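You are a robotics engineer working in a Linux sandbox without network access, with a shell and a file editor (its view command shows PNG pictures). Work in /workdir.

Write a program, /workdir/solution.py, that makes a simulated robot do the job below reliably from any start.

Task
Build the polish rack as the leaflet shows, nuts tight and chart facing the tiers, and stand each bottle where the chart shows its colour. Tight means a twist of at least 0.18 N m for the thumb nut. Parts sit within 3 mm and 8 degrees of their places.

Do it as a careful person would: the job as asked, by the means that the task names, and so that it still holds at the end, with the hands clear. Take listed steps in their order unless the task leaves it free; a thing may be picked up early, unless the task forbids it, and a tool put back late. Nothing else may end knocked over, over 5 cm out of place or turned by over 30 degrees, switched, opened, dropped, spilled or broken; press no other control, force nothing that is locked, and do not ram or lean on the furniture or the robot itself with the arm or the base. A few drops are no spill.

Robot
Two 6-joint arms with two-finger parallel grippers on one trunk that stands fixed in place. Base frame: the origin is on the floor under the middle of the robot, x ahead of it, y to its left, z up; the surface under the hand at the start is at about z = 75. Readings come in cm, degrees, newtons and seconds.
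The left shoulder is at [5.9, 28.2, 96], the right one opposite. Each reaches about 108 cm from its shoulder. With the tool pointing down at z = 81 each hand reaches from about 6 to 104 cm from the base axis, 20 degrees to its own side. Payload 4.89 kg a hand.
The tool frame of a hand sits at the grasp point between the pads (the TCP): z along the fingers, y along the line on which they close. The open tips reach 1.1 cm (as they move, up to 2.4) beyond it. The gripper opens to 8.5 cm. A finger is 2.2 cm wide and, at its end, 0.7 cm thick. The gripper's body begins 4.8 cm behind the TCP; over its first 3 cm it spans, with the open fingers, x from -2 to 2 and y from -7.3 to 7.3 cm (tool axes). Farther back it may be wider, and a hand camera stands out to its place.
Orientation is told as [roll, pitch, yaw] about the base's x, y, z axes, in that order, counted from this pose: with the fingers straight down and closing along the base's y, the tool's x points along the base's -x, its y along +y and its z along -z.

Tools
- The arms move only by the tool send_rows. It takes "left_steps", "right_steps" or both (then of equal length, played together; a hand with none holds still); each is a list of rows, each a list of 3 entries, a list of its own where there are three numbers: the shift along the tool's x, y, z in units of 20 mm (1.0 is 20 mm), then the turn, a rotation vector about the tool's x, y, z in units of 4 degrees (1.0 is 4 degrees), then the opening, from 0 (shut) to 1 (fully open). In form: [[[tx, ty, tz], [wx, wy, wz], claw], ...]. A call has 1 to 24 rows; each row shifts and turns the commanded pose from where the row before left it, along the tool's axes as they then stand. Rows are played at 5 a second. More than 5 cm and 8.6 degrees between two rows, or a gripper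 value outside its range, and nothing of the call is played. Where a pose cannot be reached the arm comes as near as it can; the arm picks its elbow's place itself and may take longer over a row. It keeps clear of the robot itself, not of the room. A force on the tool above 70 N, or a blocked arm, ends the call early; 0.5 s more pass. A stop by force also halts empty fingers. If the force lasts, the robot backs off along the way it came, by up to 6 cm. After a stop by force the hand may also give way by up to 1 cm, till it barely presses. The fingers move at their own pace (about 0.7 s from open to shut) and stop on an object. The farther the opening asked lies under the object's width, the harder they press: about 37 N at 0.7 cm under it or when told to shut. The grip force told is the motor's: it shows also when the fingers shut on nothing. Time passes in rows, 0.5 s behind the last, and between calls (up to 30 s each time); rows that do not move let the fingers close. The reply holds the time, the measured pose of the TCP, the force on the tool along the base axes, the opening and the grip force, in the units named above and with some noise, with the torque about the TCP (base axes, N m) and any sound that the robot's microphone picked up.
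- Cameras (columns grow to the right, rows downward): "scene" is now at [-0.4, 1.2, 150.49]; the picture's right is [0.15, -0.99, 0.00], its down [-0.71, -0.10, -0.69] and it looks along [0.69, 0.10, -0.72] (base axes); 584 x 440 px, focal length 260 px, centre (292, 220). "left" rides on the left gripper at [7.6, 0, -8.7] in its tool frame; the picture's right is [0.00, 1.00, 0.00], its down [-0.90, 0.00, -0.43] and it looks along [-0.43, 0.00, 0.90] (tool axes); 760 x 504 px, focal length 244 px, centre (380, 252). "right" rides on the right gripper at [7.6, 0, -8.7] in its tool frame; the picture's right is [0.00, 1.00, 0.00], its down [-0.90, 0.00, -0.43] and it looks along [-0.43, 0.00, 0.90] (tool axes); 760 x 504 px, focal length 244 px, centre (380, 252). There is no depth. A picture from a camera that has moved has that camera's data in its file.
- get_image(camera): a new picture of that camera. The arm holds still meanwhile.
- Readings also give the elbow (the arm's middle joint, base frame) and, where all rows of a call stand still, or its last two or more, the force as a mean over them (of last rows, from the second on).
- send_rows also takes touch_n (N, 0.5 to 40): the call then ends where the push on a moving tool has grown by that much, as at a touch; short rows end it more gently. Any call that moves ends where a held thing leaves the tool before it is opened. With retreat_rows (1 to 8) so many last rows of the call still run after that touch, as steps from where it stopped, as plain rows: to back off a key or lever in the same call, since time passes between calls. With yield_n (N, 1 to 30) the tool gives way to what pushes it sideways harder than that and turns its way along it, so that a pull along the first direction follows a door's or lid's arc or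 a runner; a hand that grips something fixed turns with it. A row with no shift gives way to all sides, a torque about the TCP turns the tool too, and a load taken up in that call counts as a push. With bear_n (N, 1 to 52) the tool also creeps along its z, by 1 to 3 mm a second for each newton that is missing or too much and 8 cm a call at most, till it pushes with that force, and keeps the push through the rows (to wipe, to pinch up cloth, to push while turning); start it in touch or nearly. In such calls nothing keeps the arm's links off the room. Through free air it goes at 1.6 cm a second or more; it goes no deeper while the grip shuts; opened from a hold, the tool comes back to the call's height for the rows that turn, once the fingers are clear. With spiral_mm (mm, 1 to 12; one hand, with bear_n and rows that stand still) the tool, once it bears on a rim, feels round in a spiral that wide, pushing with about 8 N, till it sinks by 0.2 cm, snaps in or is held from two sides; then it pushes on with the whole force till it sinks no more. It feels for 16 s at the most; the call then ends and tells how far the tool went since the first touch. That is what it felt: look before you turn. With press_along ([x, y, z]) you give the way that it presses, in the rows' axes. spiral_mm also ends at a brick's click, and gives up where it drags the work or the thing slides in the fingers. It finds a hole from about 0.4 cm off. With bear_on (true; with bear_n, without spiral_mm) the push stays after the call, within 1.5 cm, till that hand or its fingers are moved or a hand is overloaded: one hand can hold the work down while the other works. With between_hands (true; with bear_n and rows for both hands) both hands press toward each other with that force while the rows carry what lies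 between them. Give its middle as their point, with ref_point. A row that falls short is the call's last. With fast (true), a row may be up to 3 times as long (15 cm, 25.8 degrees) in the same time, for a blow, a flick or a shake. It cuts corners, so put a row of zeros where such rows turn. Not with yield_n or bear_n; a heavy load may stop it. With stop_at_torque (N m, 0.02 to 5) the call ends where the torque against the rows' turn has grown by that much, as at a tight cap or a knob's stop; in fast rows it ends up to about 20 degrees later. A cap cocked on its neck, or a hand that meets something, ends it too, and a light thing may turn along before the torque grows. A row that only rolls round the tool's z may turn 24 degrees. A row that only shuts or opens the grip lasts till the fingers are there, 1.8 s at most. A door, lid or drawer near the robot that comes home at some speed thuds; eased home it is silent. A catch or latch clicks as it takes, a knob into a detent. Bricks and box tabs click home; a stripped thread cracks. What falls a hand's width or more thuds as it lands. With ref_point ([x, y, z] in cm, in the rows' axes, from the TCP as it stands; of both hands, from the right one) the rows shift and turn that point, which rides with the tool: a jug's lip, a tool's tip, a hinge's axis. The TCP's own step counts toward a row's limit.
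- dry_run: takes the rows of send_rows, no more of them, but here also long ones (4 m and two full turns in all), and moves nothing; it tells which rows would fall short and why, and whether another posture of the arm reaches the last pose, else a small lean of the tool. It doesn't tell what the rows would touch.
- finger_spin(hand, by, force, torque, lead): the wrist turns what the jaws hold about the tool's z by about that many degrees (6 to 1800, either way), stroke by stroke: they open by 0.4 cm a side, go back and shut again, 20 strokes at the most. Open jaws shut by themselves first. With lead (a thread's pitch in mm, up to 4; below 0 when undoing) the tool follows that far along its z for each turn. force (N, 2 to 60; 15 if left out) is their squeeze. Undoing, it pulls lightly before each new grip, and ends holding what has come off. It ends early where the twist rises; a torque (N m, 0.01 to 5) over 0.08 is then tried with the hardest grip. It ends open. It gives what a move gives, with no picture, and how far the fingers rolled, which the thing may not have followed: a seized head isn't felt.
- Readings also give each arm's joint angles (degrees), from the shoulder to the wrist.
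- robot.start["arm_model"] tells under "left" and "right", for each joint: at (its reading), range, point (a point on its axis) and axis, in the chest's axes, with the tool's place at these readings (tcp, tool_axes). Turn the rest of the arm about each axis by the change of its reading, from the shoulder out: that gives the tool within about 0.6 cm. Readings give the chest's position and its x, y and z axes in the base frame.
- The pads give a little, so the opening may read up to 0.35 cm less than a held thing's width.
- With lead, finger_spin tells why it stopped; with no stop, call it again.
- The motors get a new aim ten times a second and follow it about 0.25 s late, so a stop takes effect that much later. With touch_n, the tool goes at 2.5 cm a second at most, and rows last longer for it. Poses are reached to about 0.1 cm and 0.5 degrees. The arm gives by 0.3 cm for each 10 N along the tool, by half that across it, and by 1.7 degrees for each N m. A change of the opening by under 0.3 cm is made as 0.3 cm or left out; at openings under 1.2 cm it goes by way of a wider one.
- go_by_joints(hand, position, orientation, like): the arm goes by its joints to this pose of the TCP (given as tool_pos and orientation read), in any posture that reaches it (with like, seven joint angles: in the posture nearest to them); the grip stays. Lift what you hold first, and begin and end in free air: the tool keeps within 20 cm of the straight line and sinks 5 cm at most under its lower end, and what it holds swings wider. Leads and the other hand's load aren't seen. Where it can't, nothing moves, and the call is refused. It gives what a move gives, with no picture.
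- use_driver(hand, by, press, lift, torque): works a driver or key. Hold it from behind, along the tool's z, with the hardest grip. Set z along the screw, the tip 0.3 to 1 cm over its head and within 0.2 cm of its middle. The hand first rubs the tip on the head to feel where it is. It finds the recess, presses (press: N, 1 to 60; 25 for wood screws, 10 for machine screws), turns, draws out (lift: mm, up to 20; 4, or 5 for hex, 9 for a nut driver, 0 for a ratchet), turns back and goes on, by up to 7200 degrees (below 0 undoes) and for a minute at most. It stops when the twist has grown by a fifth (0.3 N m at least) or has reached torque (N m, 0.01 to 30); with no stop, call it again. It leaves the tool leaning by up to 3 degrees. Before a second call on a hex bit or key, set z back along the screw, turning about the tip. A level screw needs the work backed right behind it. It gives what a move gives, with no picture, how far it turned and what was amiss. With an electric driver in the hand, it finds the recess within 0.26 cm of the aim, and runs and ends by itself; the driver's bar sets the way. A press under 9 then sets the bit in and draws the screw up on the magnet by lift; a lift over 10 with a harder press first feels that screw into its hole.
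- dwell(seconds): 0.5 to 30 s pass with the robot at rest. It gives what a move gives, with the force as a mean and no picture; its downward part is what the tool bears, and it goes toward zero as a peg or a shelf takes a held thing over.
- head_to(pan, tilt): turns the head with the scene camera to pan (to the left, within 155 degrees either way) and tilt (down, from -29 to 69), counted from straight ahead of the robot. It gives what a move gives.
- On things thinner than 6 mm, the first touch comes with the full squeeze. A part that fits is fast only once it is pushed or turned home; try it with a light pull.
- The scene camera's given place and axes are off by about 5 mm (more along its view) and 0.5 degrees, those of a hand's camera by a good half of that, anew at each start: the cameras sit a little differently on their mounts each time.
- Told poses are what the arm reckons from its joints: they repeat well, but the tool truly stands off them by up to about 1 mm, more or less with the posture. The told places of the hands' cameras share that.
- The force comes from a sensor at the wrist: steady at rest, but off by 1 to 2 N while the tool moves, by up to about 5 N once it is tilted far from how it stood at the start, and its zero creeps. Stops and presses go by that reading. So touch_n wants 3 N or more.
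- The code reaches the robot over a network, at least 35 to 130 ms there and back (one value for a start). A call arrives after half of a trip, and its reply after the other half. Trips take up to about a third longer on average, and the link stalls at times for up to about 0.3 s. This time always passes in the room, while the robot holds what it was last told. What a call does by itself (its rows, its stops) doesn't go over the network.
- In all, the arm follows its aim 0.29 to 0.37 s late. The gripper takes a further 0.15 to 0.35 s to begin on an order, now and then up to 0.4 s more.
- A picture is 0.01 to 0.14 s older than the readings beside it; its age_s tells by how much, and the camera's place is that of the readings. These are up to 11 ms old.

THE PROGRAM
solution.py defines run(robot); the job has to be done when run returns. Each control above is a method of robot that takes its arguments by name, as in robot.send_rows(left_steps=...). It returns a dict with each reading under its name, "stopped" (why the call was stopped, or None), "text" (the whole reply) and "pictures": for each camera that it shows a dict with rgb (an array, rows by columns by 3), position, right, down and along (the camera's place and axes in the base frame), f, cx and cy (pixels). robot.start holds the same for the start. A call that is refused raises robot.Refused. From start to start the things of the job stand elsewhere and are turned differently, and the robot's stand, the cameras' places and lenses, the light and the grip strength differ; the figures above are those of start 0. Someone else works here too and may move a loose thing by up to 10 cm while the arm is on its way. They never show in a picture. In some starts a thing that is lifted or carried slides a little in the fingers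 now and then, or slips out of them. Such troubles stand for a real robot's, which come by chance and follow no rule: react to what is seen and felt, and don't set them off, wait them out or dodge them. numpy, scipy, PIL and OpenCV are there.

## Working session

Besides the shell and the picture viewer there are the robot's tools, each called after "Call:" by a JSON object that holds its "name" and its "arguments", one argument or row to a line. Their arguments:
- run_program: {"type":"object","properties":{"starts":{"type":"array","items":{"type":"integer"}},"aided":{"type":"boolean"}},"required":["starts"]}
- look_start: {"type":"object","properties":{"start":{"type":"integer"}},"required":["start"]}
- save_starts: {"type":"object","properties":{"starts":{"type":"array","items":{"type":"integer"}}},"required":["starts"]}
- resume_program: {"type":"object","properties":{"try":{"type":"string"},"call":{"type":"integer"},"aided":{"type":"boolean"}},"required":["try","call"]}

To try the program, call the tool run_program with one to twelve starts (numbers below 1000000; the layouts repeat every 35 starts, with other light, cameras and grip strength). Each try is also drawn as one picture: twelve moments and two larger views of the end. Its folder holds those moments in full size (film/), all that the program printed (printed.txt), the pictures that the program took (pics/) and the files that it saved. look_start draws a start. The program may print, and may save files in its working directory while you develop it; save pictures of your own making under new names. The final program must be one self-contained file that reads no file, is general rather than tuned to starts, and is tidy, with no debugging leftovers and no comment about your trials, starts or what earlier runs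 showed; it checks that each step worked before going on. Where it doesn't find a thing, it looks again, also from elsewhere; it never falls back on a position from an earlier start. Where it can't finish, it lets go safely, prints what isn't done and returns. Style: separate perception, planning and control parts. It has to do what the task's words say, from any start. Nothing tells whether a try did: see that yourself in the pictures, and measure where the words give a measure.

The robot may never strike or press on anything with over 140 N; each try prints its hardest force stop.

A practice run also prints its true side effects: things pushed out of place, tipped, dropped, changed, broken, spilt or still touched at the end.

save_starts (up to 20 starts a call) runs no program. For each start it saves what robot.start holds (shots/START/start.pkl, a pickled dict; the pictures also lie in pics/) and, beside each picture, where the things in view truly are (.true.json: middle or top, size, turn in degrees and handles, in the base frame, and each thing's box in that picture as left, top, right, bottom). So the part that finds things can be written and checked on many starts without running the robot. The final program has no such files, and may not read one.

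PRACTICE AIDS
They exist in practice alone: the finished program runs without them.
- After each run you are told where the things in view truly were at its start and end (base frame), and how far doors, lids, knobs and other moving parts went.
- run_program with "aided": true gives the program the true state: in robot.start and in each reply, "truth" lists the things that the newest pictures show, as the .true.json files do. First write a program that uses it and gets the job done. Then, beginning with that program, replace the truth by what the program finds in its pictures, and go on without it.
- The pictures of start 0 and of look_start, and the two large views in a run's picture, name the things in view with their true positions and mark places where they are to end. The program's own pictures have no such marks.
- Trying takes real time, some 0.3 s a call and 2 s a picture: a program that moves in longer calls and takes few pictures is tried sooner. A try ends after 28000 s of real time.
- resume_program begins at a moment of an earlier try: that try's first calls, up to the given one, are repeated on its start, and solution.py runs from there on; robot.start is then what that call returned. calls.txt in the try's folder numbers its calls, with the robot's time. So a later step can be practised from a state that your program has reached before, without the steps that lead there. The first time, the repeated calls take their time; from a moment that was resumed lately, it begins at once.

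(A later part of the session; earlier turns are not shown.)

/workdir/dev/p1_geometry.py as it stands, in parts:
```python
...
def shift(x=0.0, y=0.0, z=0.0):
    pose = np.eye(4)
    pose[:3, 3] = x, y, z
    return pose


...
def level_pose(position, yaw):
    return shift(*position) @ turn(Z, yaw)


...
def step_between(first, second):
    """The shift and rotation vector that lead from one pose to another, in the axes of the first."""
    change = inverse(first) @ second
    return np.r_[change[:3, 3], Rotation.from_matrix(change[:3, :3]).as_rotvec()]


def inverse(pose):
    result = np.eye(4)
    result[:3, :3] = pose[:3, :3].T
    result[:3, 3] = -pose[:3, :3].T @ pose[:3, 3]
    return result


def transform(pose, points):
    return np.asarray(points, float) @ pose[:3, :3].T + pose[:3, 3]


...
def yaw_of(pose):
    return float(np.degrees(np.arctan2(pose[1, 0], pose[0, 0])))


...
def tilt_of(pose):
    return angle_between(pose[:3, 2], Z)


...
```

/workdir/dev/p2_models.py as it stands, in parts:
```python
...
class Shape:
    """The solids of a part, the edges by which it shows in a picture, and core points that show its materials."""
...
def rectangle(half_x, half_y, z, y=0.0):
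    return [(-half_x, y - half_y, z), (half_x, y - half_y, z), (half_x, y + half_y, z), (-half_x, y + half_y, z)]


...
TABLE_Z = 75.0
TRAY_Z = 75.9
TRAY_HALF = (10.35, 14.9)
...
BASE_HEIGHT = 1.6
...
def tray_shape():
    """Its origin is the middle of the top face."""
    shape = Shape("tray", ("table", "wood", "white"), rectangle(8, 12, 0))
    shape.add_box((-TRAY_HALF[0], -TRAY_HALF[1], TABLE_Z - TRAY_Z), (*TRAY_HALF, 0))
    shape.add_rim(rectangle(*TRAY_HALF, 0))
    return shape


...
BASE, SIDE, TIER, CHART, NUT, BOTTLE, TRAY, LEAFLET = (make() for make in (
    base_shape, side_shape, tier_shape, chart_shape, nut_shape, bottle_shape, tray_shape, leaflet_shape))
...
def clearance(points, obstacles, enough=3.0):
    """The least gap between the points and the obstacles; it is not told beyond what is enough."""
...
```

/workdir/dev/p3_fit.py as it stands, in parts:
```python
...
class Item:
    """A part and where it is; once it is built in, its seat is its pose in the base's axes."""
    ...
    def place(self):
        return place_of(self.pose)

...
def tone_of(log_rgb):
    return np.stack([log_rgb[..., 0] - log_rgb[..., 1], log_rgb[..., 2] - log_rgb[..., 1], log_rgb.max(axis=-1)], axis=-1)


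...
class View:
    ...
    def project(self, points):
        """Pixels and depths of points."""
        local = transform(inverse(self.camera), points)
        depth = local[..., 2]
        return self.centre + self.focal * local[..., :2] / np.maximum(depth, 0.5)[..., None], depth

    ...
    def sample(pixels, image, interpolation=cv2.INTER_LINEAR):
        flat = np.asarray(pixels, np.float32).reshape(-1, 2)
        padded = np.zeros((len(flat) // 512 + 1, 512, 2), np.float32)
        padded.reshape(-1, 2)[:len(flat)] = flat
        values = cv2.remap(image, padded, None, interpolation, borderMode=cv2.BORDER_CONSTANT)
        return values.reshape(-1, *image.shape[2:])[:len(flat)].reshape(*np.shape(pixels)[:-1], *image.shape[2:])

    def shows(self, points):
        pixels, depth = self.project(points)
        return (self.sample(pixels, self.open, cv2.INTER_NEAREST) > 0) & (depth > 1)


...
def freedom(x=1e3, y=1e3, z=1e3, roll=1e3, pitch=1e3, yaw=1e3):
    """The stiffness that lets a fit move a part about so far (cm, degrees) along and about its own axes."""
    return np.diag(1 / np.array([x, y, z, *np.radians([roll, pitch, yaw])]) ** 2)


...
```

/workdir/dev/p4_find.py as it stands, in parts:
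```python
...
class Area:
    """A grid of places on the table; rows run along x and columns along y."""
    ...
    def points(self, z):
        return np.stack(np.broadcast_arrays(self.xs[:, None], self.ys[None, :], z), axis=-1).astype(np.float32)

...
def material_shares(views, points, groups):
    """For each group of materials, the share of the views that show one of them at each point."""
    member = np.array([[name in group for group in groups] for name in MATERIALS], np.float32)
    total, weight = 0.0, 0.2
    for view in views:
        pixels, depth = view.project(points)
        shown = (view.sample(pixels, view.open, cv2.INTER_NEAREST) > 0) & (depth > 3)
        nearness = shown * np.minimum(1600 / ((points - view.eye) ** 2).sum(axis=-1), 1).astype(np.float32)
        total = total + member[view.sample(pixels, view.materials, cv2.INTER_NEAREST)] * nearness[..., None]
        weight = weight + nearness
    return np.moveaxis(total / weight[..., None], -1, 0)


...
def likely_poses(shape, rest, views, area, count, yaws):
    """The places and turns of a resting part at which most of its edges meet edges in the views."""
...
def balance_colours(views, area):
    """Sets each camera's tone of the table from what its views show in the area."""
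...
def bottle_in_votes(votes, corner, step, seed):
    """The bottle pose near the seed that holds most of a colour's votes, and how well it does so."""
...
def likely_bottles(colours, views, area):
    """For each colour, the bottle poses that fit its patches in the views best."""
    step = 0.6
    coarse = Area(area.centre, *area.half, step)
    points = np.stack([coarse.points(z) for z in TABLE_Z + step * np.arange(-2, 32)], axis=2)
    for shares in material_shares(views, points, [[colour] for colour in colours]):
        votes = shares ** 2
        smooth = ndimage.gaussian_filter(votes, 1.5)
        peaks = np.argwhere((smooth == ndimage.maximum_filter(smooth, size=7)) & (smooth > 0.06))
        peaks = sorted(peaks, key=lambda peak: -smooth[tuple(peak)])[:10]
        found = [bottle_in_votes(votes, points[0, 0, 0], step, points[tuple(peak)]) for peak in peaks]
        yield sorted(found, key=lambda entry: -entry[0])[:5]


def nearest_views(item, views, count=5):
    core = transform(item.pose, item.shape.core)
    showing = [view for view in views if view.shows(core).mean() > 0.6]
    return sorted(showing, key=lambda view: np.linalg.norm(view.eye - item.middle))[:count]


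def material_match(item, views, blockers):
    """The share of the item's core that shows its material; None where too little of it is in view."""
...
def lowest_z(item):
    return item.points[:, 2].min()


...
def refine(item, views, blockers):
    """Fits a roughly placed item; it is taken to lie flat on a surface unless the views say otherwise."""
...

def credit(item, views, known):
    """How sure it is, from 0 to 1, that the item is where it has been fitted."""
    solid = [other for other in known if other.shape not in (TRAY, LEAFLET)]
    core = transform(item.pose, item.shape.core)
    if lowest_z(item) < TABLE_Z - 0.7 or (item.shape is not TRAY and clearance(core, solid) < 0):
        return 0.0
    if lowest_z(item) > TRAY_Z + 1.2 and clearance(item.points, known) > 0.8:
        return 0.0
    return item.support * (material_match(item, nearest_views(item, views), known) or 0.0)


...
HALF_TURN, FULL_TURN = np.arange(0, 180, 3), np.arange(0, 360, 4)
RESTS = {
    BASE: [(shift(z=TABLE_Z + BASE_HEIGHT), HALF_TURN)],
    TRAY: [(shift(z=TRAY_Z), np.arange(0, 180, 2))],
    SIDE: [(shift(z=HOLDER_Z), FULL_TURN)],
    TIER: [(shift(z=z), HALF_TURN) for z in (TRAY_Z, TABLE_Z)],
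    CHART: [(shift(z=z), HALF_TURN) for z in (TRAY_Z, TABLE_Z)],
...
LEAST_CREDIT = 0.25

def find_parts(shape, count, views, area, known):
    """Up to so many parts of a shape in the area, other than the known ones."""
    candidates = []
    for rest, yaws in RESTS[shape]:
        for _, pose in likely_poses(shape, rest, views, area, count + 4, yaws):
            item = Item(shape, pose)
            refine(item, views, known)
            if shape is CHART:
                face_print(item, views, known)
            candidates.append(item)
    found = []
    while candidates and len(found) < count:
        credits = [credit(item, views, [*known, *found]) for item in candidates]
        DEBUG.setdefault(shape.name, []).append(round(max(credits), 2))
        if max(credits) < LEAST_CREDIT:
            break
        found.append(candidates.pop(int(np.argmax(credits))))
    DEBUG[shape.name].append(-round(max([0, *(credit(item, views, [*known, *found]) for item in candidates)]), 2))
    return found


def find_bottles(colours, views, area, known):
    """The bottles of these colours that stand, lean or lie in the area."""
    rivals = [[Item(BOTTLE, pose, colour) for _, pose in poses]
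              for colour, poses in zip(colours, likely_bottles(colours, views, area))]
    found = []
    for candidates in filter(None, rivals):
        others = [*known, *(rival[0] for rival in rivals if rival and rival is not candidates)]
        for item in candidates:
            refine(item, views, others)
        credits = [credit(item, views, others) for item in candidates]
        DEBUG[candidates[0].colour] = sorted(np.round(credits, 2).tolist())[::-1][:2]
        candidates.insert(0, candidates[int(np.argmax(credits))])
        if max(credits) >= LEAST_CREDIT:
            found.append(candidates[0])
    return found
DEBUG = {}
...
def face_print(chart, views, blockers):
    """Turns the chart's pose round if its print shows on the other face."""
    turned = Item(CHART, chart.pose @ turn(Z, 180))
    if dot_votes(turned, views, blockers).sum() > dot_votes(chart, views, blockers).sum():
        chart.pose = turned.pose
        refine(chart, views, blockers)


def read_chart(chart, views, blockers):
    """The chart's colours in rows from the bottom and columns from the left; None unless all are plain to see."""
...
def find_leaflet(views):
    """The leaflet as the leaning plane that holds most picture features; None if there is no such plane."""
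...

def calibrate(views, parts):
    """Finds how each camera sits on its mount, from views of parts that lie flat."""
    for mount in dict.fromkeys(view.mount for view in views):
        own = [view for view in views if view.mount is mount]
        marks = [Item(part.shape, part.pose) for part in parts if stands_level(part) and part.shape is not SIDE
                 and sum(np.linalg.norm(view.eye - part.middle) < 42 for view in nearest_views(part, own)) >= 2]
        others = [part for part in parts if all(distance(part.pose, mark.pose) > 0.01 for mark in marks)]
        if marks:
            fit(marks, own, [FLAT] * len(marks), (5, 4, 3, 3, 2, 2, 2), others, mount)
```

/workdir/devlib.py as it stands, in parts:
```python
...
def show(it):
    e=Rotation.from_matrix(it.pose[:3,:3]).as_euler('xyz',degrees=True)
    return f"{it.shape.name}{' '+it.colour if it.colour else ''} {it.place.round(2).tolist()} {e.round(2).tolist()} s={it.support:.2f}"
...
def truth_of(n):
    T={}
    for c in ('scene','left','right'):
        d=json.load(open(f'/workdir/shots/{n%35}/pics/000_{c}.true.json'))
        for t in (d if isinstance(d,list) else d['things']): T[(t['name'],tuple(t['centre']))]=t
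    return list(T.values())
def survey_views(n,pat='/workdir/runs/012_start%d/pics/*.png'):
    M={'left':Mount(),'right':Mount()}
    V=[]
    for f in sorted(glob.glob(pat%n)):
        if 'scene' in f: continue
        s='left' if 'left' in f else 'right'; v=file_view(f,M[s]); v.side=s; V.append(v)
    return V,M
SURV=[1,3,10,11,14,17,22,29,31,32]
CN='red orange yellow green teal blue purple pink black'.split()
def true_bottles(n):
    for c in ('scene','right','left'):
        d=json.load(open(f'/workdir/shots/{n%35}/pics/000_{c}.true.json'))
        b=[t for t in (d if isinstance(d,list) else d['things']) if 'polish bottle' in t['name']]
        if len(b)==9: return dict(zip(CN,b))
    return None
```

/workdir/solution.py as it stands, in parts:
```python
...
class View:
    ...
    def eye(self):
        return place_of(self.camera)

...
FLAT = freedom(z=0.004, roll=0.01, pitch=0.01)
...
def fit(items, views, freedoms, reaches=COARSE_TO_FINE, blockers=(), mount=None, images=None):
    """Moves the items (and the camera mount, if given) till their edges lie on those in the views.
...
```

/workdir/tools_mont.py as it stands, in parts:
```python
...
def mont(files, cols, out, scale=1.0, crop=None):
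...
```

View /workdir/start0/pics/000_scene.png

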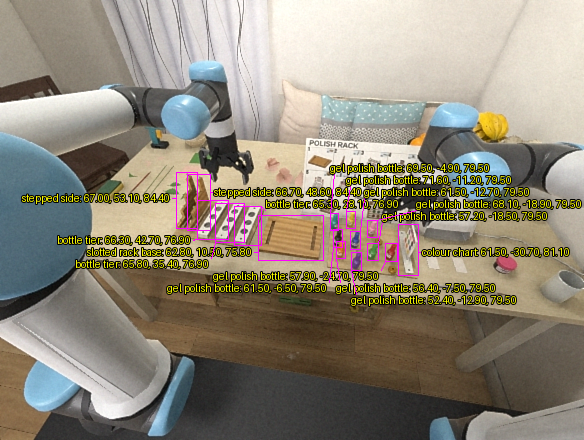

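```bash
cd /workdir && cat tools_mont.py tools_v.py && ls runs/012_start1 runs/012_start1/pics && python3 -c "
import cv2,glob
from tools_mont import mont
fs=sorted(f for f in glob.glob('runs/012_start1/pics/*.png') if 'scene' not in f)
import numpy as np
ims=[cv2.resize(cv2.imread(f),None,fx=0.66,fy=0.66,interpolation=cv2.INTER_AREA) for f in fs]
rows=[np.hstack(ims[i:i+3]) for i in range(0,12,3)]
cv2.imwrite('tmp/m.png',np.vstack(rows))
"
```

```text
import sys, cv2, numpy as np
def mont(files, cols, out, scale=1.0, crop=None):
    ims=[]
    for f in files:
        im=cv2.imread(f) if isinstance(f,str) else f
        if crop: im=im[crop[1]:crop[3],crop[0]:crop[2]]
        im=cv2.resize(im,None,fx=scale,fy=scale,interpolation=cv2.INTER_CUBIC if scale>1 else cv2.INTER_AREA)
        ims.append(im)
    h=max(i.shape[0] for i in ims); w=max(i.shape[1] for i in ims)
    rows=(len(ims)+cols-1)//cols
    M=np.zeros((rows*h,cols*w,3),np.uint8)
    for k,i in enumerate(ims):
        r,c=divmod(k,cols); M[r*h:r*h+i.shape[0],c*w:c*w+i.shape[1]]=i
    cv2.imwrite(out,M)
import json, cv2, numpy as np, glob, pickle
from tools_mont import mont
def load(f):
    d=json.load(open(f[:-4]+'.json'))
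    for k in ('position','right','down','along'): d[k]=np.array(d[k],float)
    d['bgr']=cv2.imread(f); d['rgb']=d['bgr'][...,::-1].copy(); return d
def proj(d,P):
    Q=np.asarray(P,float)-d['position']; z=Q@d['along']
    return np.stack([d['cx']+d['f']*(Q@d['right'])/z, d['cy']+d['f']*(Q@d['down'])/z],-1)
def rect(d,o,ex,ey,xr,yr,ppc=50,grid=1.0,off=-0.5):
    xs=np.arange(xr[0],xr[1],1/ppc); ys=np.arange(yr[1],yr[0],-1/ppc)
    P=np.array(o)+xs[None,:,None]*np.array(ex)+ys[:,None,None]*np.array(ey)
    uv=(proj(d,P)+off).astype(np.float32)
    im=cv2.remap(d['bgr'],uv[...,0],uv[...,1],cv2.INTER_CUBIC)
    if grid:
        ov=im.copy()
        for x in np.arange(np.ceil(xr[0]),xr[1],grid):
            u=int(round((x-xr[0])*ppc)); cv2.line(ov,(u,0),(u,im.shape[0]),(255,255,0),1)
        for y in np.arange(np.ceil(yr[0]),yr[1],grid):
            v=int(round((yr[1]-y)*ppc)); cv2.line(ov,(0,v),(im.shape[1],v),(255,255,0),1)
        im=cv2.addWeighted(im,0.7,ov,0.3,0)
        for x in np.arange(np.ceil(xr[0]),xr[1],grid):
            cv2.putText(im,'%g'%x,(int((x-xr[0])*ppc)+2,12),0,0.4,(0,0,255),1)
        for y in np.arange(np.ceil(yr[0]),yr[1],grid):
            cv2.putText(im,'%g'%y,(2,int((yr[1]-y)*ppc)-2),0,0.4,(0,0,255),1)
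    return im
def dirv(a): return np.array([np.cos(np.radians(a)),np.sin(np.radians(a)),0])
runs/012_start1:
calls.txt
film
film.png
log.txt
pics
printed.txt
solution.py
tape.pkl

runs/012_start1/pics:
000_left.json
000_left.png
000_right.json
000_right.png
000_scene.json
000_scene.png
002_left.json
002_left.png
004_right.json
004_right.png
007_left.json
007_left.png
009_right.json
009_right.png
012_right.json
012_right.png
016_right.json
016_right.png
018_left.json
018_left.png
022_left.json
022_left.png
024_left.json
024_left.png
027_right.json
027_right.png
```

View /workdir/tmp/m.png

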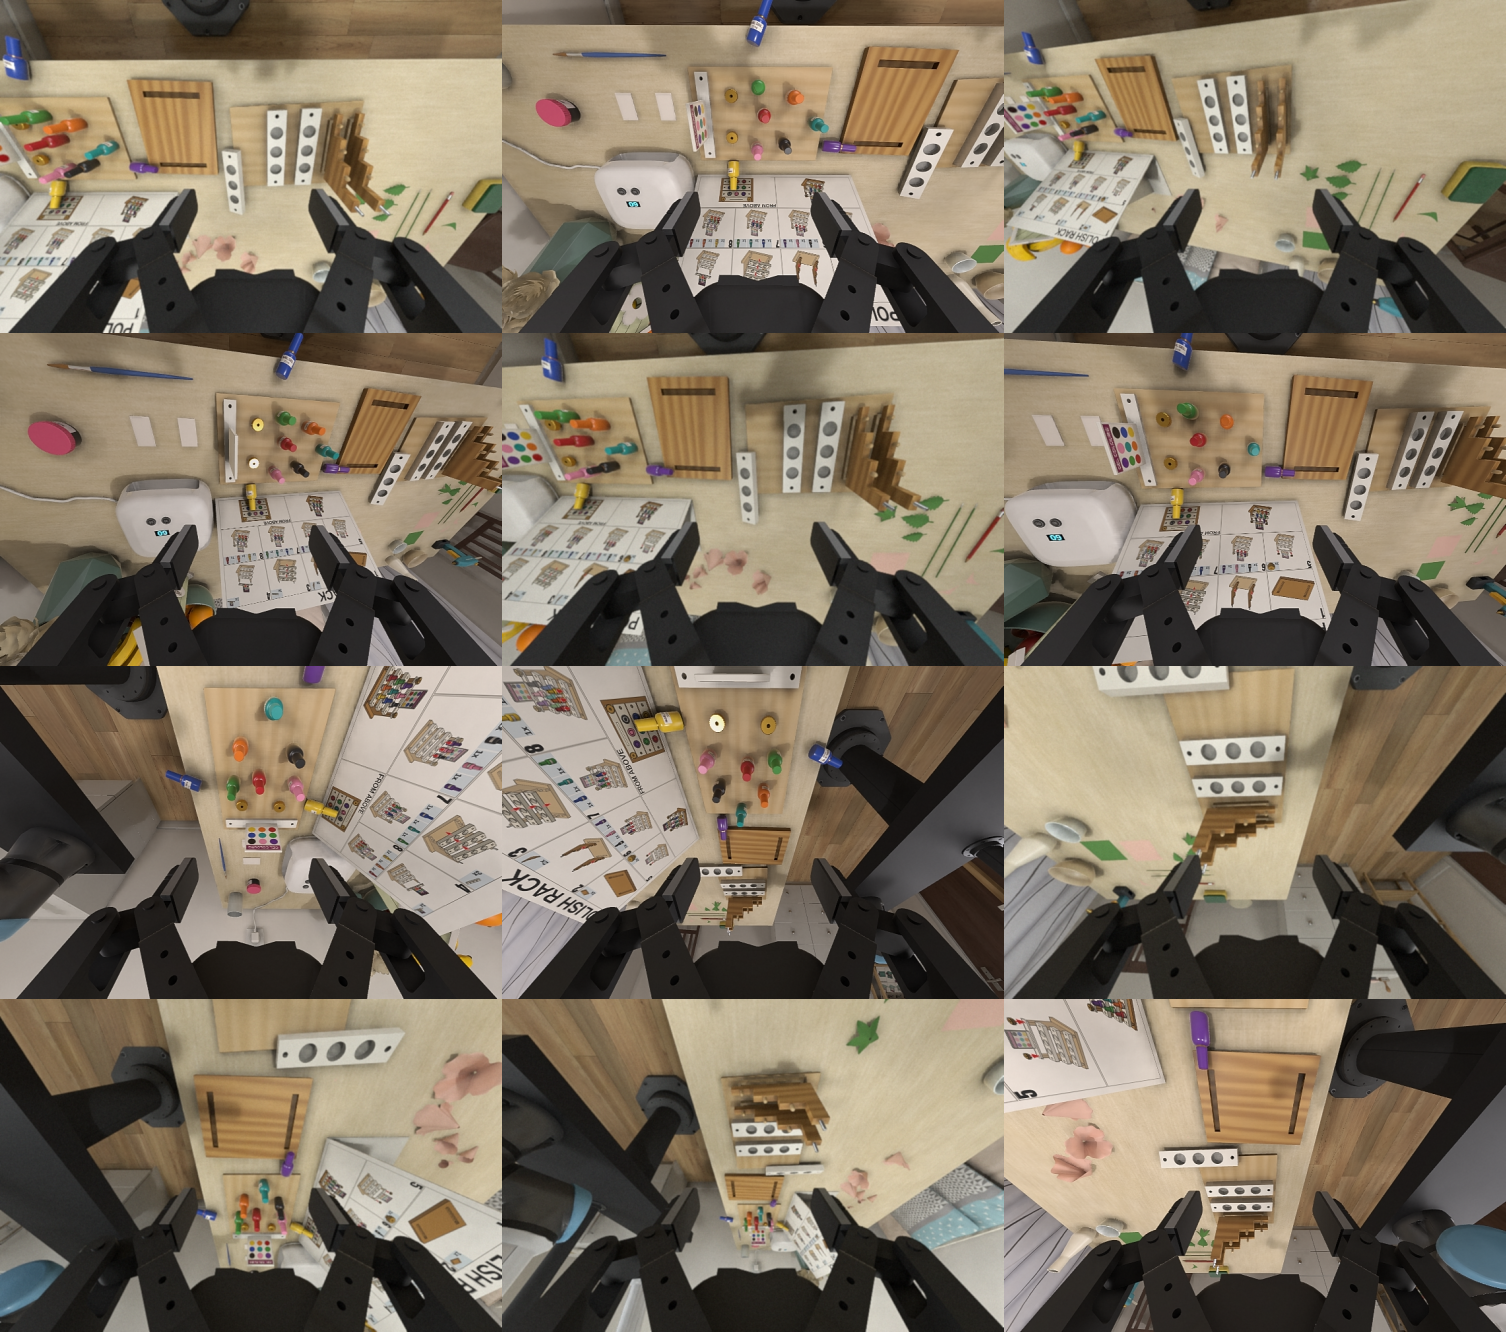

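```bash
cd /workdir && for d in runs/012_start*; do echo $d $(stat -c '%y' $d/solution.py | cut -c12-19) $(stat -c '%y' $d/pics/000_left.png | cut -c12-19) $(stat -c '%y' $d/pics/002_left.png | cut -c12-19) $(stat -c '%y' $d/log.txt | cut -c12-19) $(stat -c '%y' $d/tape.pkl | cut -c12-19) $(stat -c '%y' $d/film.png | cut -c12-19); done; ls runs; tail -3 runs/012_start1/calls.txt; for d in runs/007* runs/008* runs/011*; do echo $d $(stat -c '%y' $d/solution.py | cut -c12-19) $(stat -c '%y' $d/film.png | cut -c12-19); tail -1 $d/calls.txt | cut -c1-100; ls $d/pics | wc -l; done; nproc
```

```text
runs/012_start1 10:40:34 00:00:00 00:00:00 10:40:35 10:41:42 00:00:00
runs/012_start10 10:39:29 00:00:00 00:00:00 10:39:29 10:40:43 00:00:00
runs/012_start11 10:39:31 00:00:00 00:00:00 10:39:32 10:40:46 00:00:00
runs/012_start14 10:39:28 00:00:00 00:00:00 10:39:29 10:40:43 00:00:00
runs/012_start17 10:38:18 00:00:00 00:00:00 10:38:19 10:39:48 00:00:00
runs/012_start22 10:38:17 00:00:00 00:00:00 10:38:18 10:39:41 00:00:00
runs/012_start29 10:38:20 00:00:00 00:00:00 10:38:21 10:39:45 00:00:00
runs/012_start3 10:39:32 00:00:00 00:00:00 10:39:33 10:40:52 00:00:00
runs/012_start31 10:38:19 00:00:00 00:00:00 10:38:19 10:39:45 00:00:00
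runs/012_start32 10:40:33 00:00:00 00:00:00 10:40:34 10:41:46 00:00:00
003_start0
004_start1
005_start0
006_start0
007_start0
008_start0
009_start0
010_start0
011_start0
012_start1
012_start10
012_start11
012_start14
012_start17
012_start22
012_start29
012_start3
012_start31
012_start32
20 31.1 s get_image
21 33.4 s send_rows
22 33.4 s get_image
runs/007_start0 09:46:49 00:00:00
106 165.7 s send_rows
64
runs/008_start0 09:55:14 00:00:00
163 316.1 s get_image
32
runs/011_start0 10:29:06 00:00:00
274 460.4 s get_image
10
2
```

```bash
cd /workdir
python3 - <<'EOF'
exec(open('/workdir/devlib.py').read())
import collections
# other things near the work area
C=collections.defaultdict(list)
for n in range(35):
    T=truth_of(n); b=[t for t in T if t['name']=='slotted rack base'][0]; ch=[t for t in T if t['name']=='colour chart'][0]
    for t in T:
        C[t['name']].append((*(np.array(t['centre'])[:2]-np.array(b['centre'])[:2]),t['centre'][2]))
for k,v in C.items():
    v=np.array(v); print(k,len(v),v.min(0).round(0),v.max(0).round(0))
print(truth_of(1)[0])
EOF
```

```text
slotted rack base 35 [ 0.  0. 76.] [ 0.  0. 76.]
stepped side 70 [-8. 35. 84.] [ 7. 43. 84.]
bottle tier 105 [-13.  13.  77.] [14. 33. 77.]
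gel polish bottle 315 [-20. -37.  76.] [19. -8. 80.]
colour chart 35 [ -3. -42.  81.] [  5. -39.  81.]
{'name': 'slotted rack base', 'centre': [58.9, 5.9, 75.8], 'size': [22.0, 17.6, 1.6], 'yaw': -2.0, 'tilt': 0, 'foot_top_z': [75.0, 76.6], 'box': [510, 70, 693, 236]}
```

```bash
cd /workdir && cat > tmp/t7.py <<'EOF'
exec(open('/workdir/devlib.py').read())
n=int(sys.argv[1])
V,M=survey_views(n); T=truth_of(n); balance_colours(V,Area((62,6),14,45))
A=Area((62,6),30,56); TB=true_bottles(n)
print(TB['black'])
for s,p in next(likely_bottles(['black'],V,A)):
    it=Item(BOTTLE,p,'black'); a=show(it); refine(it,V,[]); print(round(s,2),a,'->',show(it),material_match(it,nearest_views(it,V),[]),lowest_z(it))
EOF
python3 tmp/t7.py 1; python3 tmp/t7.py 10
```

```text
{'name': 'gel polish bottle', 'centre': [66.7, -17.6, 79.5], 'size': [2.8, 2.8, 7.2], 'yaw': 60.0, 'tilt': 0, 'foot_top_z': [75.9, 83.1], 'box': [361, 191, 372, 210]}
0.52 bottle black [36.68, 10.83, 92.55] [82.73, 34.22, 7.21] s=0.00 -> bottle black [36.75, 10.82, 92.73] [85.27, 34.28, 7.82] s=0.16 1.0 91.52751108564773
0.51 bottle black [33.06, 1.76, 88.02] [35.94, -7.87, 0.55] s=0.00 -> bottle black [32.92, 1.83, 88.13] [40.22, -10.18, -1.27] s=0.11 1.0 87.35212400198179
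0.51 bottle black [32.83, 23.88, 87.9] [-40.6, -6.11, -3.64] s=0.00 -> bottle black [32.45, 23.91, 87.64] [-39.91, -4.31, -5.16] s=0.10 1.0 86.85006188555462
0.5 bottle black [36.48, 37.38, 92.95] [95.43, -0.33, 3.42] s=0.00 -> bottle black [36.22, 37.32, 92.52] [89.6, -0.57, 8.82] s=0.25 1.0 91.17624954506556
0.5 bottle black [36.68, 58.34, 92.95] [95.39, 0.52, -12.02] s=0.00 -> bottle black [35.9, 58.23, 92.64] [91.62, 0.06, -4.94] s=0.40 1.0 91.18595425530529
{'name': 'gel polish bottle', 'centre': [66.5, -6.5, 79.5], 'size': [2.8, 2.8, 7.2], 'yaw': -110.0, 'tilt': 0, 'foot_top_z': [75.9, 83.1], 'box': [330, 213, 339, 231]}
0.54 bottle black [36.01, 41.17, 92.12] [79.54, 21.27, 25.41] s=0.00 -> bottle black [36.51, 40.82, 92.35] [77.83, 21.66, 27.51] s=0.16 1.0 91.22922693618958
0.49 bottle black [32.96, 29.95, 87.44] [-36.06, 1.22, 3.2] s=0.00 -> bottle black [32.09, 30.25, 86.92] [-31.23, 7.4, -0.91] s=0.13 1.0 86.28393813074541
0.49 bottle black [37.24, 14.83, 92.09] [-79.91, 0.5, -22.29] s=0.00 -> bottle black [37.45, 14.69, 92.66] [-83.81, 0.33, -21.19] s=0.24 1.0 91.4326163230768
0.47 bottle black [33.04, 7.74, 87.97] [41.4, -5.31, 0.06] s=0.00 -> bottle black [32.86, 7.44, 87.97] [37.76, -3.32, 1.72] s=0.08 1.0 87.21538235430695
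0.47 bottle black [36.93, 60.68, 91.88] [82.23, -59.69, -35.98] s=0.00 -> bottle black [37.03, 60.59, 92.1] [86.02, -59.93, -40.78] s=0.38 0.9230769230769231 90.88225649795817
```

```bash
cd /workdir && python3 - <<'EOF'
import re
s=open('dev/p4_find.py').read()
s=s.replace("total, weight = 0.0, 0.2\n","total, weight = 0.0, 0.5\n")
s=s.replace('''        smooth = ndimage.gaussian_filter(votes, 1.5)
        peaks = np.argwhere((smooth == ndimage.maximum_filter(smooth, size=7)) & (smooth > 0.06))
        peaks = sorted(peaks, key=lambda peak: -smooth[tuple(peak)])[:10]
        found = [bottle_in_votes(votes, points[0, 0, 0], step, points[tuple(peak)]) for peak in peaks]
        yield sorted(found, key=lambda entry: -entry[0])[:5]
''','''        blobs = ndimage.gaussian_filter(votes, 1.5) - ndimage.uniform_filter(votes, (11, 11, 5))
        peaks = np.argwhere((blobs == ndimage.maximum_filter(blobs, size=7)) & (blobs > 0.04))
        peaks = sorted(peaks, key=lambda peak: -blobs[tuple(peak)])[:8]
        found = [bottle_in_votes(votes, points[0, 0, 0], step, points[tuple(peak)]) for peak in peaks]
        yield sorted(found, key=lambda entry: -entry[0])[:4]
''')
a=s.index('def find_parts('); b=s.index('def find_bottles(')
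s=s[:a]+'''def find_parts(shape, count, views, area, known):
    """Up to so many parts of a shape in the area, other than the known ones."""
    guesses = [guess for rest, yaws in RESTS[shape] for guess in likely_poses(shape, rest, views, area, count + 3, yaws)]
    guesses = [(score, Item(shape, pose)) for score, pose in sorted(guesses, key=lambda guess: -guess[0])]
    guesses = [(score, item) for score, item in guesses if score > 0 and not overlaps(item, known)][:2 * count + 3]
    for _, item in guesses:
        refine(item, views, known)
        if shape is CHART:
            face_print(item, views, known)
    found = []
    for _ in range(count):
        rated = [(score, credit(item, views, [*known, *found]), item) for score, item in guesses]
        rated = [(np.sqrt(score) * sureness, item) for score, sureness, item in rated if sureness >= LEAST_CREDIT]
        DEBUG.setdefault(shape.name, []).append(sorted([round(float(r[0]),2) for r in rated])[::-1][:3])
        if rated:
            found.append(max(rated, key=lambda entry: entry[0])[1])
    return found


def find_tray(load, views, known):
    """The tray under the items of the load that stand at a tray's height; None if there is none."""
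    marks = np.array([item.middle for item in load if abs(lowest_z(item) - TRAY_Z) < 0.45]).reshape(-1, 3)
    if not len(marks):
        return None
    rated = []
    for score, pose in likely_poses(TRAY, shift(z=TRAY_Z), views, Area(marks.mean(axis=0), 6, 11), 6, HALF_TURN):
        tray = Item(TRAY, pose)
        fit([tray], nearest_views(tray, views), [FLAT], (5, 4, 3, 2, 2), known)
        borne = (np.abs(transform(inverse(tray.pose), marks)[:, :2]) < TRAY_HALF).all(axis=1).mean()
        if borne > 0.7 and not overlaps(tray, [item for item in known if item.shape in (BASE, TRAY)]):
            rated.append((tray.support * borne, tray))
    DEBUG.setdefault('tray', []).append(sorted([round(float(r[0]),2) for r in rated])[::-1][:3])
    return max(rated, key=lambda entry: entry[0])[1] if rated else None


'''+s[b:]
s=s.replace('''def credit(item, views, known):
    """How sure it is, from 0 to 1, that the item is where it has been fitted."""
    solid = [other for other in known if other.shape not in (TRAY, LEAFLET)]
    core = transform(item.pose, item.shape.core)
    if lowest_z(item) < TABLE_Z - 0.7 or (item.shape is not TRAY and clearance(core, solid) < 0):
        return 0.0
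''','''def overlaps(item, others):
    return clearance(transform(item.pose, item.shape.core), [other for other in others if other.shape is not LEAFLET]) < 0


def credit(item, views, known):
    """How sure it is, from 0 to 1, that the item is where it has been fitted."""
    if lowest_z(item) < TABLE_Z - 0.7 or overlaps(item, known):
        return 0.0
''')
s=s.replace("    TRAY: [(shift(z=TRAY_Z), np.arange(0, 180, 2))],\n","")
a=s.index('def calibrate(')
s=s[:a]+'''def calibrate(views, base, parts):
    """Finds how each camera sits on its mount, from its views of the base, which lies on the table, and of other parts."""
    for mount in dict.fromkeys(view.mount for view in views):
        own = [view for view in views if view.mount is mount]
        marks = [Item(BASE, level_pose((*base.place[:2], TABLE_Z + BASE_HEIGHT), yaw_of(base.pose)))]
        marks += [Item(part.shape, part.pose) for part in parts]
        fit(marks, own, [FLAT] + [freedom(1, 1, 1, 2, 2, 3)] * len(parts), (5, 5, 4, 3, 3, 2, 2, 2), mount=mount)
'''
open('dev/p4_find.py','w').write(s)
s=open('dev/p2_models.py').read()
s=s.replace('''Shape("tray", ("table", "wood", "white"), rectangle(8, 12, 0))''','''Shape("tray", ("table", "wood", "white"), list(itertools.product((-9, 0, 9), (-14, 0, 14), [-0.1])))''')
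open('dev/p2_models.py','w').write(s)
EOF
cat > tmp/t6.py <<'EOF'
exec(open('/workdir/devlib.py').read())
names={BASE:'slotted rack base',TIER:'bottle tier',SIDE:'stepped side',CHART:'colour chart'}
for n in [int(a) for a in sys.argv[1:]] or SURV:
    DEBUG.clear(); t0=time.time(); tt=[]
    def lap(): tt.append(round(time.time()-t0-sum(tt)))
    V,M=survey_views(n); T=truth_of(n); balance_colours(V,Area((62,6),14,45))
    K=find_parts(BASE,1,V,Area((62,5),22,25),[]); lap()
    A=Area(K[0].place,26,54)
    calibrate(V,K[0],[]); refine(K[0],V,[])
    for shape,k in [(TIER,3),(CHART,1)]: K+=find_parts(shape,k,V,A,K)
    lap()
    calibrate(V,K[0],K[1:])
    for i in K: refine(i,V,[k for k in K if k is not i])
    lap()
    K+=find_parts(SIDE,2,V,A,K); lap()
    K+=find_bottles(CN,V,A,K); TB=true_bottles(n); lap()
    K+=find_parts(NUT,2,V,A,K); lap()
    tr=[find_tray([i for i in K if i.shape in sh],V,K) for sh in ((TIER,),(BOTTLE,CHART,NUT))]; lf=find_leaflet([v for v in V if v.side=='right']); lap()
    print(n,tt,len(K),{k:(v[-1] if k not in CN else v) for k,v in DEBUG.items() if k not in CN or v[0]<0.6 or (len(v)>1 and v[1]>0.2)})
    o=[]
    for i in K:
        if i.shape is BOTTLE: t=TB[i.colour]
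        elif i.shape is NUT: o.append(f'nut z{i.place[2]:.2f}'); continue
        else: t=min([t for t in T if t['name']==names[i.shape]],key=lambda t:np.linalg.norm(i.middle-t['centre']))
        e=np.linalg.norm(i.middle-t['centre']); dt=tilt_of(i.pose)-t['tilt']
        if e>0.2 or abs(dt)>2 or t['tilt']>3: o.append(f"{i} e={e:.2f} {tilt_of(i.pose):.0f}/{t['tilt']}")
    ch=[i for i in K if i.shape is CHART][0]
    print('   ',o)
    print('   ',read_chart(ch,V,K)==[CN[:3],CN[3:6],CN[6:]],[t and (transform(inverse(ch.pose),t.place)[:2].round(1).tolist(),round(yaw_of(t.pose)-yaw_of(ch.pose))%180,round(float(t.support),2)) for t in tr],flush=True)
EOF
export OMP_NUM_THREADS=1; (python3 tmp/t6.py 1 3 10 11 14 > tmp/a.txt 2>&1 & python3 tmp/t6.py 17 22 29 31 32 > tmp/b.txt 2>&1; wait); cat tmp/a.txt tmp/b.txt
```

```text
1 [2, 10, 2, 5, 5, 3, 2] 18 {'base': [0.38], 'tier': [0.67, 0.47, 0.22], 'chart': [0.61, 0.49, 0.13], 'side': [0.42], 'nut': [0.27, 0.15, 0.13], 'tray': [0.85, 0.63, 0.59]}
    ['tier e=0.13 25/25', 'side e=0.20 0/0', 'yellow bottle e=0.23 57/55', 'blue bottle e=0.23 93/92', 'purple bottle e=0.20 76/75', 'nut z75.90', 'nut z75.90']
    True [([-65.2, 1.6], 92, 0.61), ([-12.3, -0.1], 90, 0.85)]
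3 [2, 10, 1, 5, 6, 3, 3] 17 {'base': [0.51, 0.11], 'tier': [0.46, 0.33], 'chart': [0.64, 0.49, 0.14], 'side': [0.43, 0.08], 'orange': [0.0, 0.0], 'purple': [0.82, 0.82], 'nut': [0.53, 0.35, 0.11], 'tray': [0.83, 0.63, 0.32]}
    ['red bottle e=0.69 0/0', 'purple bottle e=0.13 92/92', 'nut z75.90', 'nut z75.90']
    True [None, ([-12.2, -0.1], 90, 0.83)]
10 [2, 10, 2, 4, 5, 2, 3] 18 {'base': [0.43, 0.12, 0.11], 'tier': [0.61, 0.38, 0.2], 'chart': [0.45, 0.3, 0.17], 'side': [0.44, 0.11, 0.1], 'nut': [0.28, 0.24, 0.14], 'tray': [0.46, 0.36, 0.32]}
    ['purple bottle e=0.22 46/46', 'nut z75.90', 'nut z75.90']
    True [([-69.1, -1.2], 89, 0.72), ([-14.9, -1.1], 90, 0.46)]
11 [2, 10, 2, 5, 5, 3, 2] 18 {'base': [0.39, 0.13], 'tier': [0.65, 0.4, 0.18], 'chart': [0.6, 0.49, 0.16], 'side': [0.47, 0.1], 'orange': [0.52, 0.0], 'purple': [0.67, 0.65], 'nut': [0.48, 0.42, 0.12], 'tray': [0.67, 0.47, 0.39]}
    ['red bottle e=0.40 0/0', 'orange bottle e=0.11 90/90', 'teal bottle e=0.69 0/0', 'blue bottle e=0.13 92/91', 'purple bottle e=0.10 91/90', 'nut z75.90', 'nut z75.90']
    True [([-70.6, 1.5], 87, 0.58), ([-13.5, -0.1], 90, 0.67)]
14 [2, 9, 2, 5, 5, 2, 2] 18 {'base': [0.45, 0.13], 'tier': [0.63, 0.44, 0.17], 'chart': [0.48, 0.4, 0.13], 'side': [0.41, 0.09], 'yellow': [0.58, 0.0], 'nut': [0.47, 0.12], 'tray': [0.54, 0.45, 0.43]}
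    ['chart e=0.21 0/0', 'yellow bottle e=0.21 47/46', 'green bottle e=0.20 0/0', 'nut z75.90', 'nut z75.90']
    True [([-68.5, -3.7], 93, 0.56), ([-12.2, 3.4], 90, 0.69)]
17 [2, 11, 1, 5, 6, 2, 3] 18 {'base': [0.45, 0.1], 'tier': [0.22, 0.18], 'chart': [0.54, 0.46, 0.13], 'side': [0.29], 'red': [0.69, 0.26], 'orange': [0.35, 0.0], 'teal': [0.49, 0.0], 'nut': [0.25, 0.22, 0.15], 'tray': [0.26, 0.19]}
    ['base e=0.83 0/0', 'tier e=0.86 0/0', 'tier e=0.89 0/0', 'tier e=0.88 0/0', 'side e=0.85 0/0', 'side e=0.90 0/0', 'orange bottle e=0.22 74/78', 'nut z75.90', 'nut z75.90']
    True [([-69.6, -4.5], 93, 0.54), ([-17.1, -2.2], 0, 0.34)]
22 [2, 9, 2, 5, 5, 3, 2] 18 {'base': [0.46, 0.11], 'tier': [0.72, 0.48], 'chart': [0.54, 0.44, 0.17], 'side': [0.47], 'orange': [0.72, 0.71], 'green': [0.8, 0.31], 'purple': [0.75, 0.72], 'nut': [0.26, 0.11, 0.09], 'tray': [0.75, 0.64, 0.45]}
    ['side e=0.20 0/0', 'orange bottle e=0.18 93/92', 'purple bottle e=0.15 89/90', 'nut z75.90', 'nut z75.90']
    True [([-68.7, 6.6], 80, 0.44), ([-12.2, -0.1], 90, 0.75)]
29 [2, 10, 2, 4, 5, 2, 3] 18 {'base': [0.43, 0.11], 'tier': [0.55, 0.47, 0.36], 'chart': [0.56, 0.42], 'side': [0.33, 0.1, 0.08], 'orange': [0.86, 0.86], 'nut': [0.26, 0.15, 0.13], 'tray': [0.52, 0.5, 0.29]}
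    ['orange bottle e=0.12 93/92', 'yellow bottle e=0.10 49/48', 'teal bottle e=0.13 48/48', 'nut z75.90', 'nut z75.90']
    True [([-65.6, -0.7], 90, 0.55), ([-12.9, 0.0], 90, 0.52)]
31 [2, 10, 1, 5, 6, 2, 3] 18 {'base': [0.44, 0.15, 0.15], 'tier': [0.65, 0.44, 0.18], 'chart': [0.51, 0.18, 0.15], 'side': [0.44], 'purple': [0.89, 0.42], 'nut': [0.23, 0.13, 0.11], 'tray': [0.58, 0.32, 0.31]}
    ['teal bottle e=0.08 43/42', 'purple bottle e=0.10 92/92', 'nut z75.90', 'nut z75.90']
    True [([-71.8, -2.4], 84, 0.62), ([-13.4, -0.1], 90, 0.58)]
32 [2, 9, 2, 4, 6, 2, 3] 17 {'base': [0.46, 0.11, 0.1], 'tier': [0.64, 0.42], 'chart': [0.59, 0.47, 0.16], 'side': [0.44], 'teal': [0.71, 0.71], 'black': [0.0, 0.0], 'nut': [0.4, 0.33, 0.1], 'tray': [0.82, 0.36]}
    ['teal bottle e=0.06 61/60', 'nut z75.90', 'nut z75.90']
    True [([-67.4, -1.5], 96, 0.48), ([-12.2, -0.1], 90, 0.82)]
```

```bash
cd /workdir && cat > tmp/t8.py <<'EOF'
exec(open('/workdir/devlib.py').read())
ims=[]
for n in [1,10,11,14,17,31]:
    V,M=survey_views(n); T=truth_of(n); b=[t for t in T if t['name']=='slotted rack base'][0]
    A=Area(np.array(b['centre'])+(0,0,0),20,50,0.1)
    P=A.points(TRAY_Z)
    vs=[v for v in V if '009_' in v.file or '010_' in v.file or '007_' in v.file or '008_' in v.file][:2]
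    vs=sorted(V,key=lambda v:v.file)[4:6]
    im=[v.sample(v.project(P)[0],v.rgb) for v in vs]; m=im[1].copy(); m[:,500:]=im[0][:,500:]
    ims.append(np.clip(m[::-1,::-1,::-1],0,255).astype(np.uint8))
mont(ims,2,'tmp/m.png',0.9)
EOF
python3 tmp/t8.py
```

```text
(no output)
```

View /workdir/tmp/m.png

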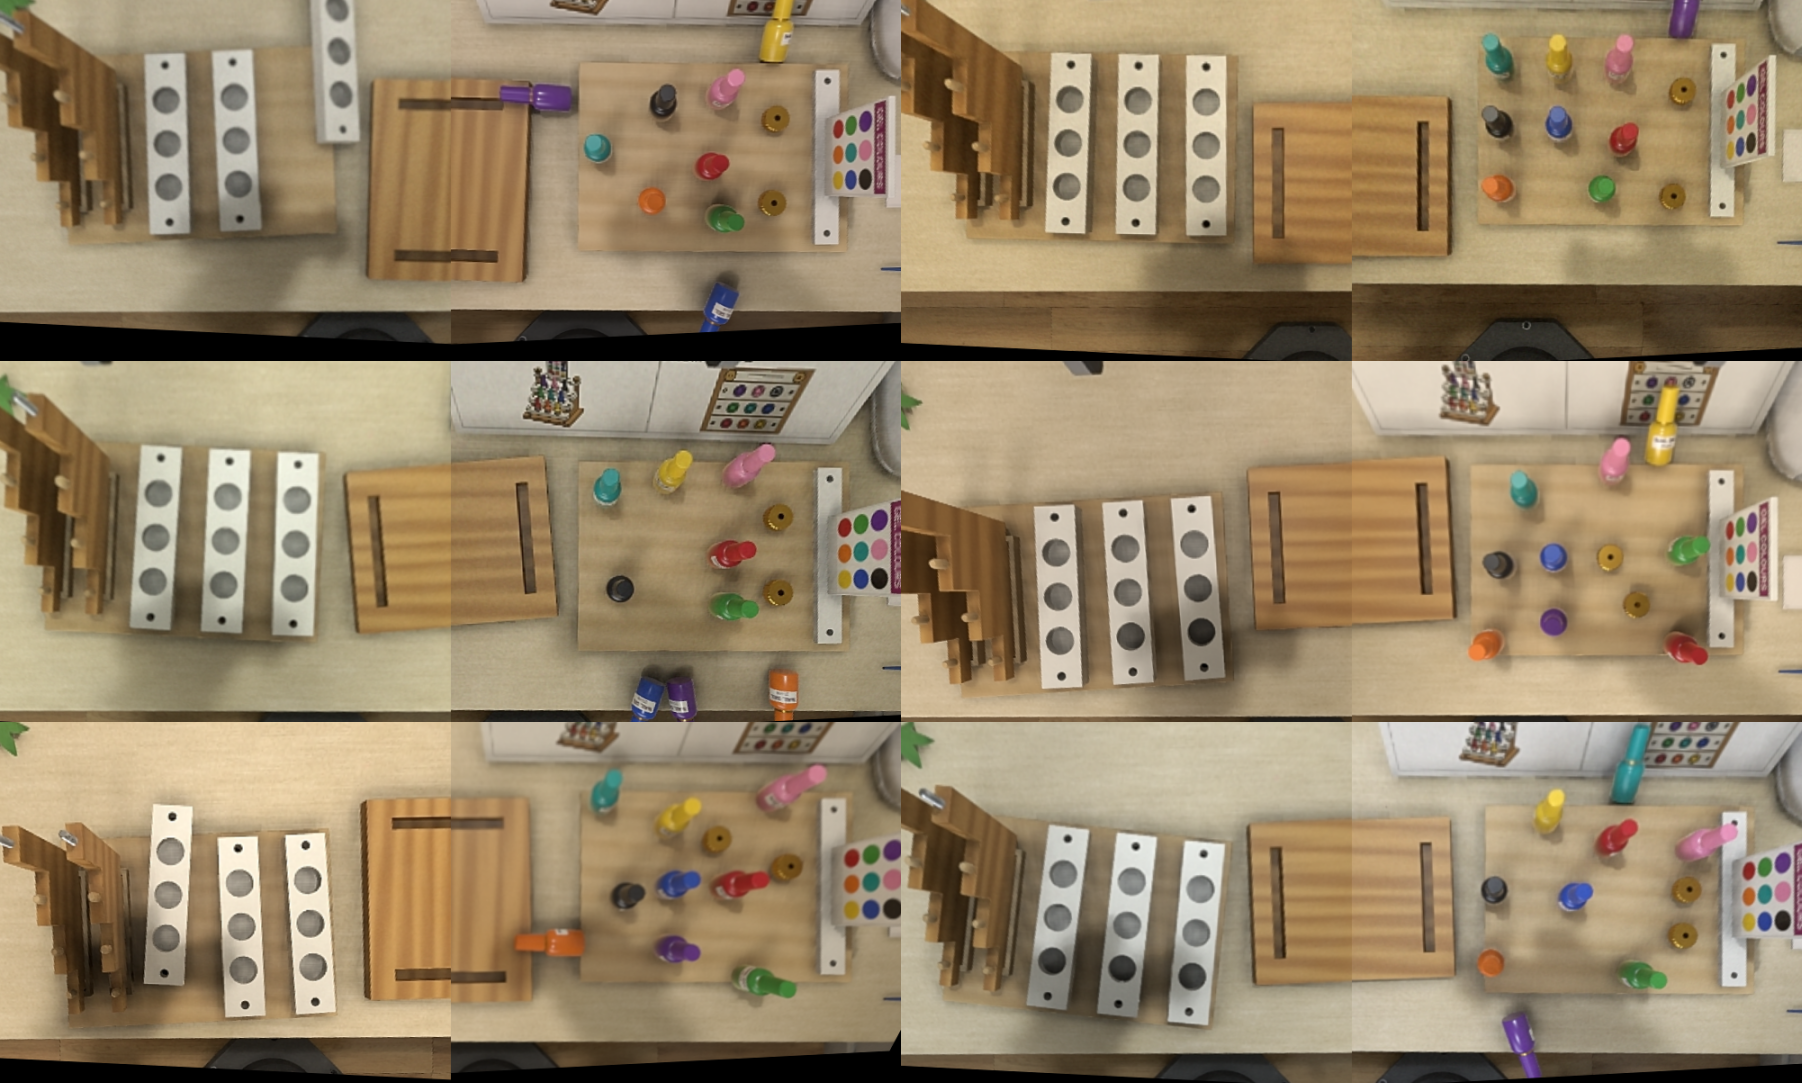

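```bash
cd /workdir && cat > tmp/t8.py <<'EOF'
exec(open('/workdir/devlib.py').read())
ims=[]
for n in SURV:
    V,M=survey_views(n); T=truth_of(n); b=[t for t in T if t['name']=='slotted rack base'][0]
    balance_colours(V,Area((62,6),14,45))
    A=Area(np.array(b['centre'])+(0,0,0),20,50,0.25)
    P=A.points(TRAY_Z); W=[]
    for v in V:
        t=tone_of(v.sample(v.project(P)[0],v.log_rgb))-v.mount.table_tone
        W.append(np.where(v.shows(P)&(np.linalg.norm(P-v.eye,axis=-1)<50),t[...,0]-t[...,1],np.nan))
    w=np.nan_to_num(np.nanmedian(W,axis=0))
    ims.append(cv2.applyColorMap(np.clip((w+0.2)/0.7*255,0,255).astype(np.uint8)[::-1,::-1],cv2.COLORMAP_JET))
mont(ims,3,'tmp/m.png',1.2)
n=17
V,M=survey_views(n); balance_colours(V,Area((62,6),14,45))
K=find_parts(BASE,1,V,Area((62,5),22,25),[]); print(show(K[0]),[t for t in truth_of(n) if 'base' in t['name']])
calibrate(V,K[0],[]); print([(step_between(np.eye(4),m.error)*[1,1,1,57,57,57]).round(2).tolist() for m in M.values()])
EOF
python3 -W ignore tmp/t8.py
```

```text
base [60.29, -3.54, 76.6] [0.0, -0.0, 91.31] s=0.64 [{'name': 'slotted rack base', 'centre': [59.9, -4.2, 75.8], 'size': [22.0, 17.6, 1.6], 'yaw': -179.0, 'tilt': 0, 'foot_top_z': [75.0, 76.6], 'box': [527, 154, 707, 294]}]
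[[0.23, 0.2, 0.06, 0.07, -0.33, 0.29], [0.22, -0.23, 0.32, 0.13, -0.12, -0.21]]
```

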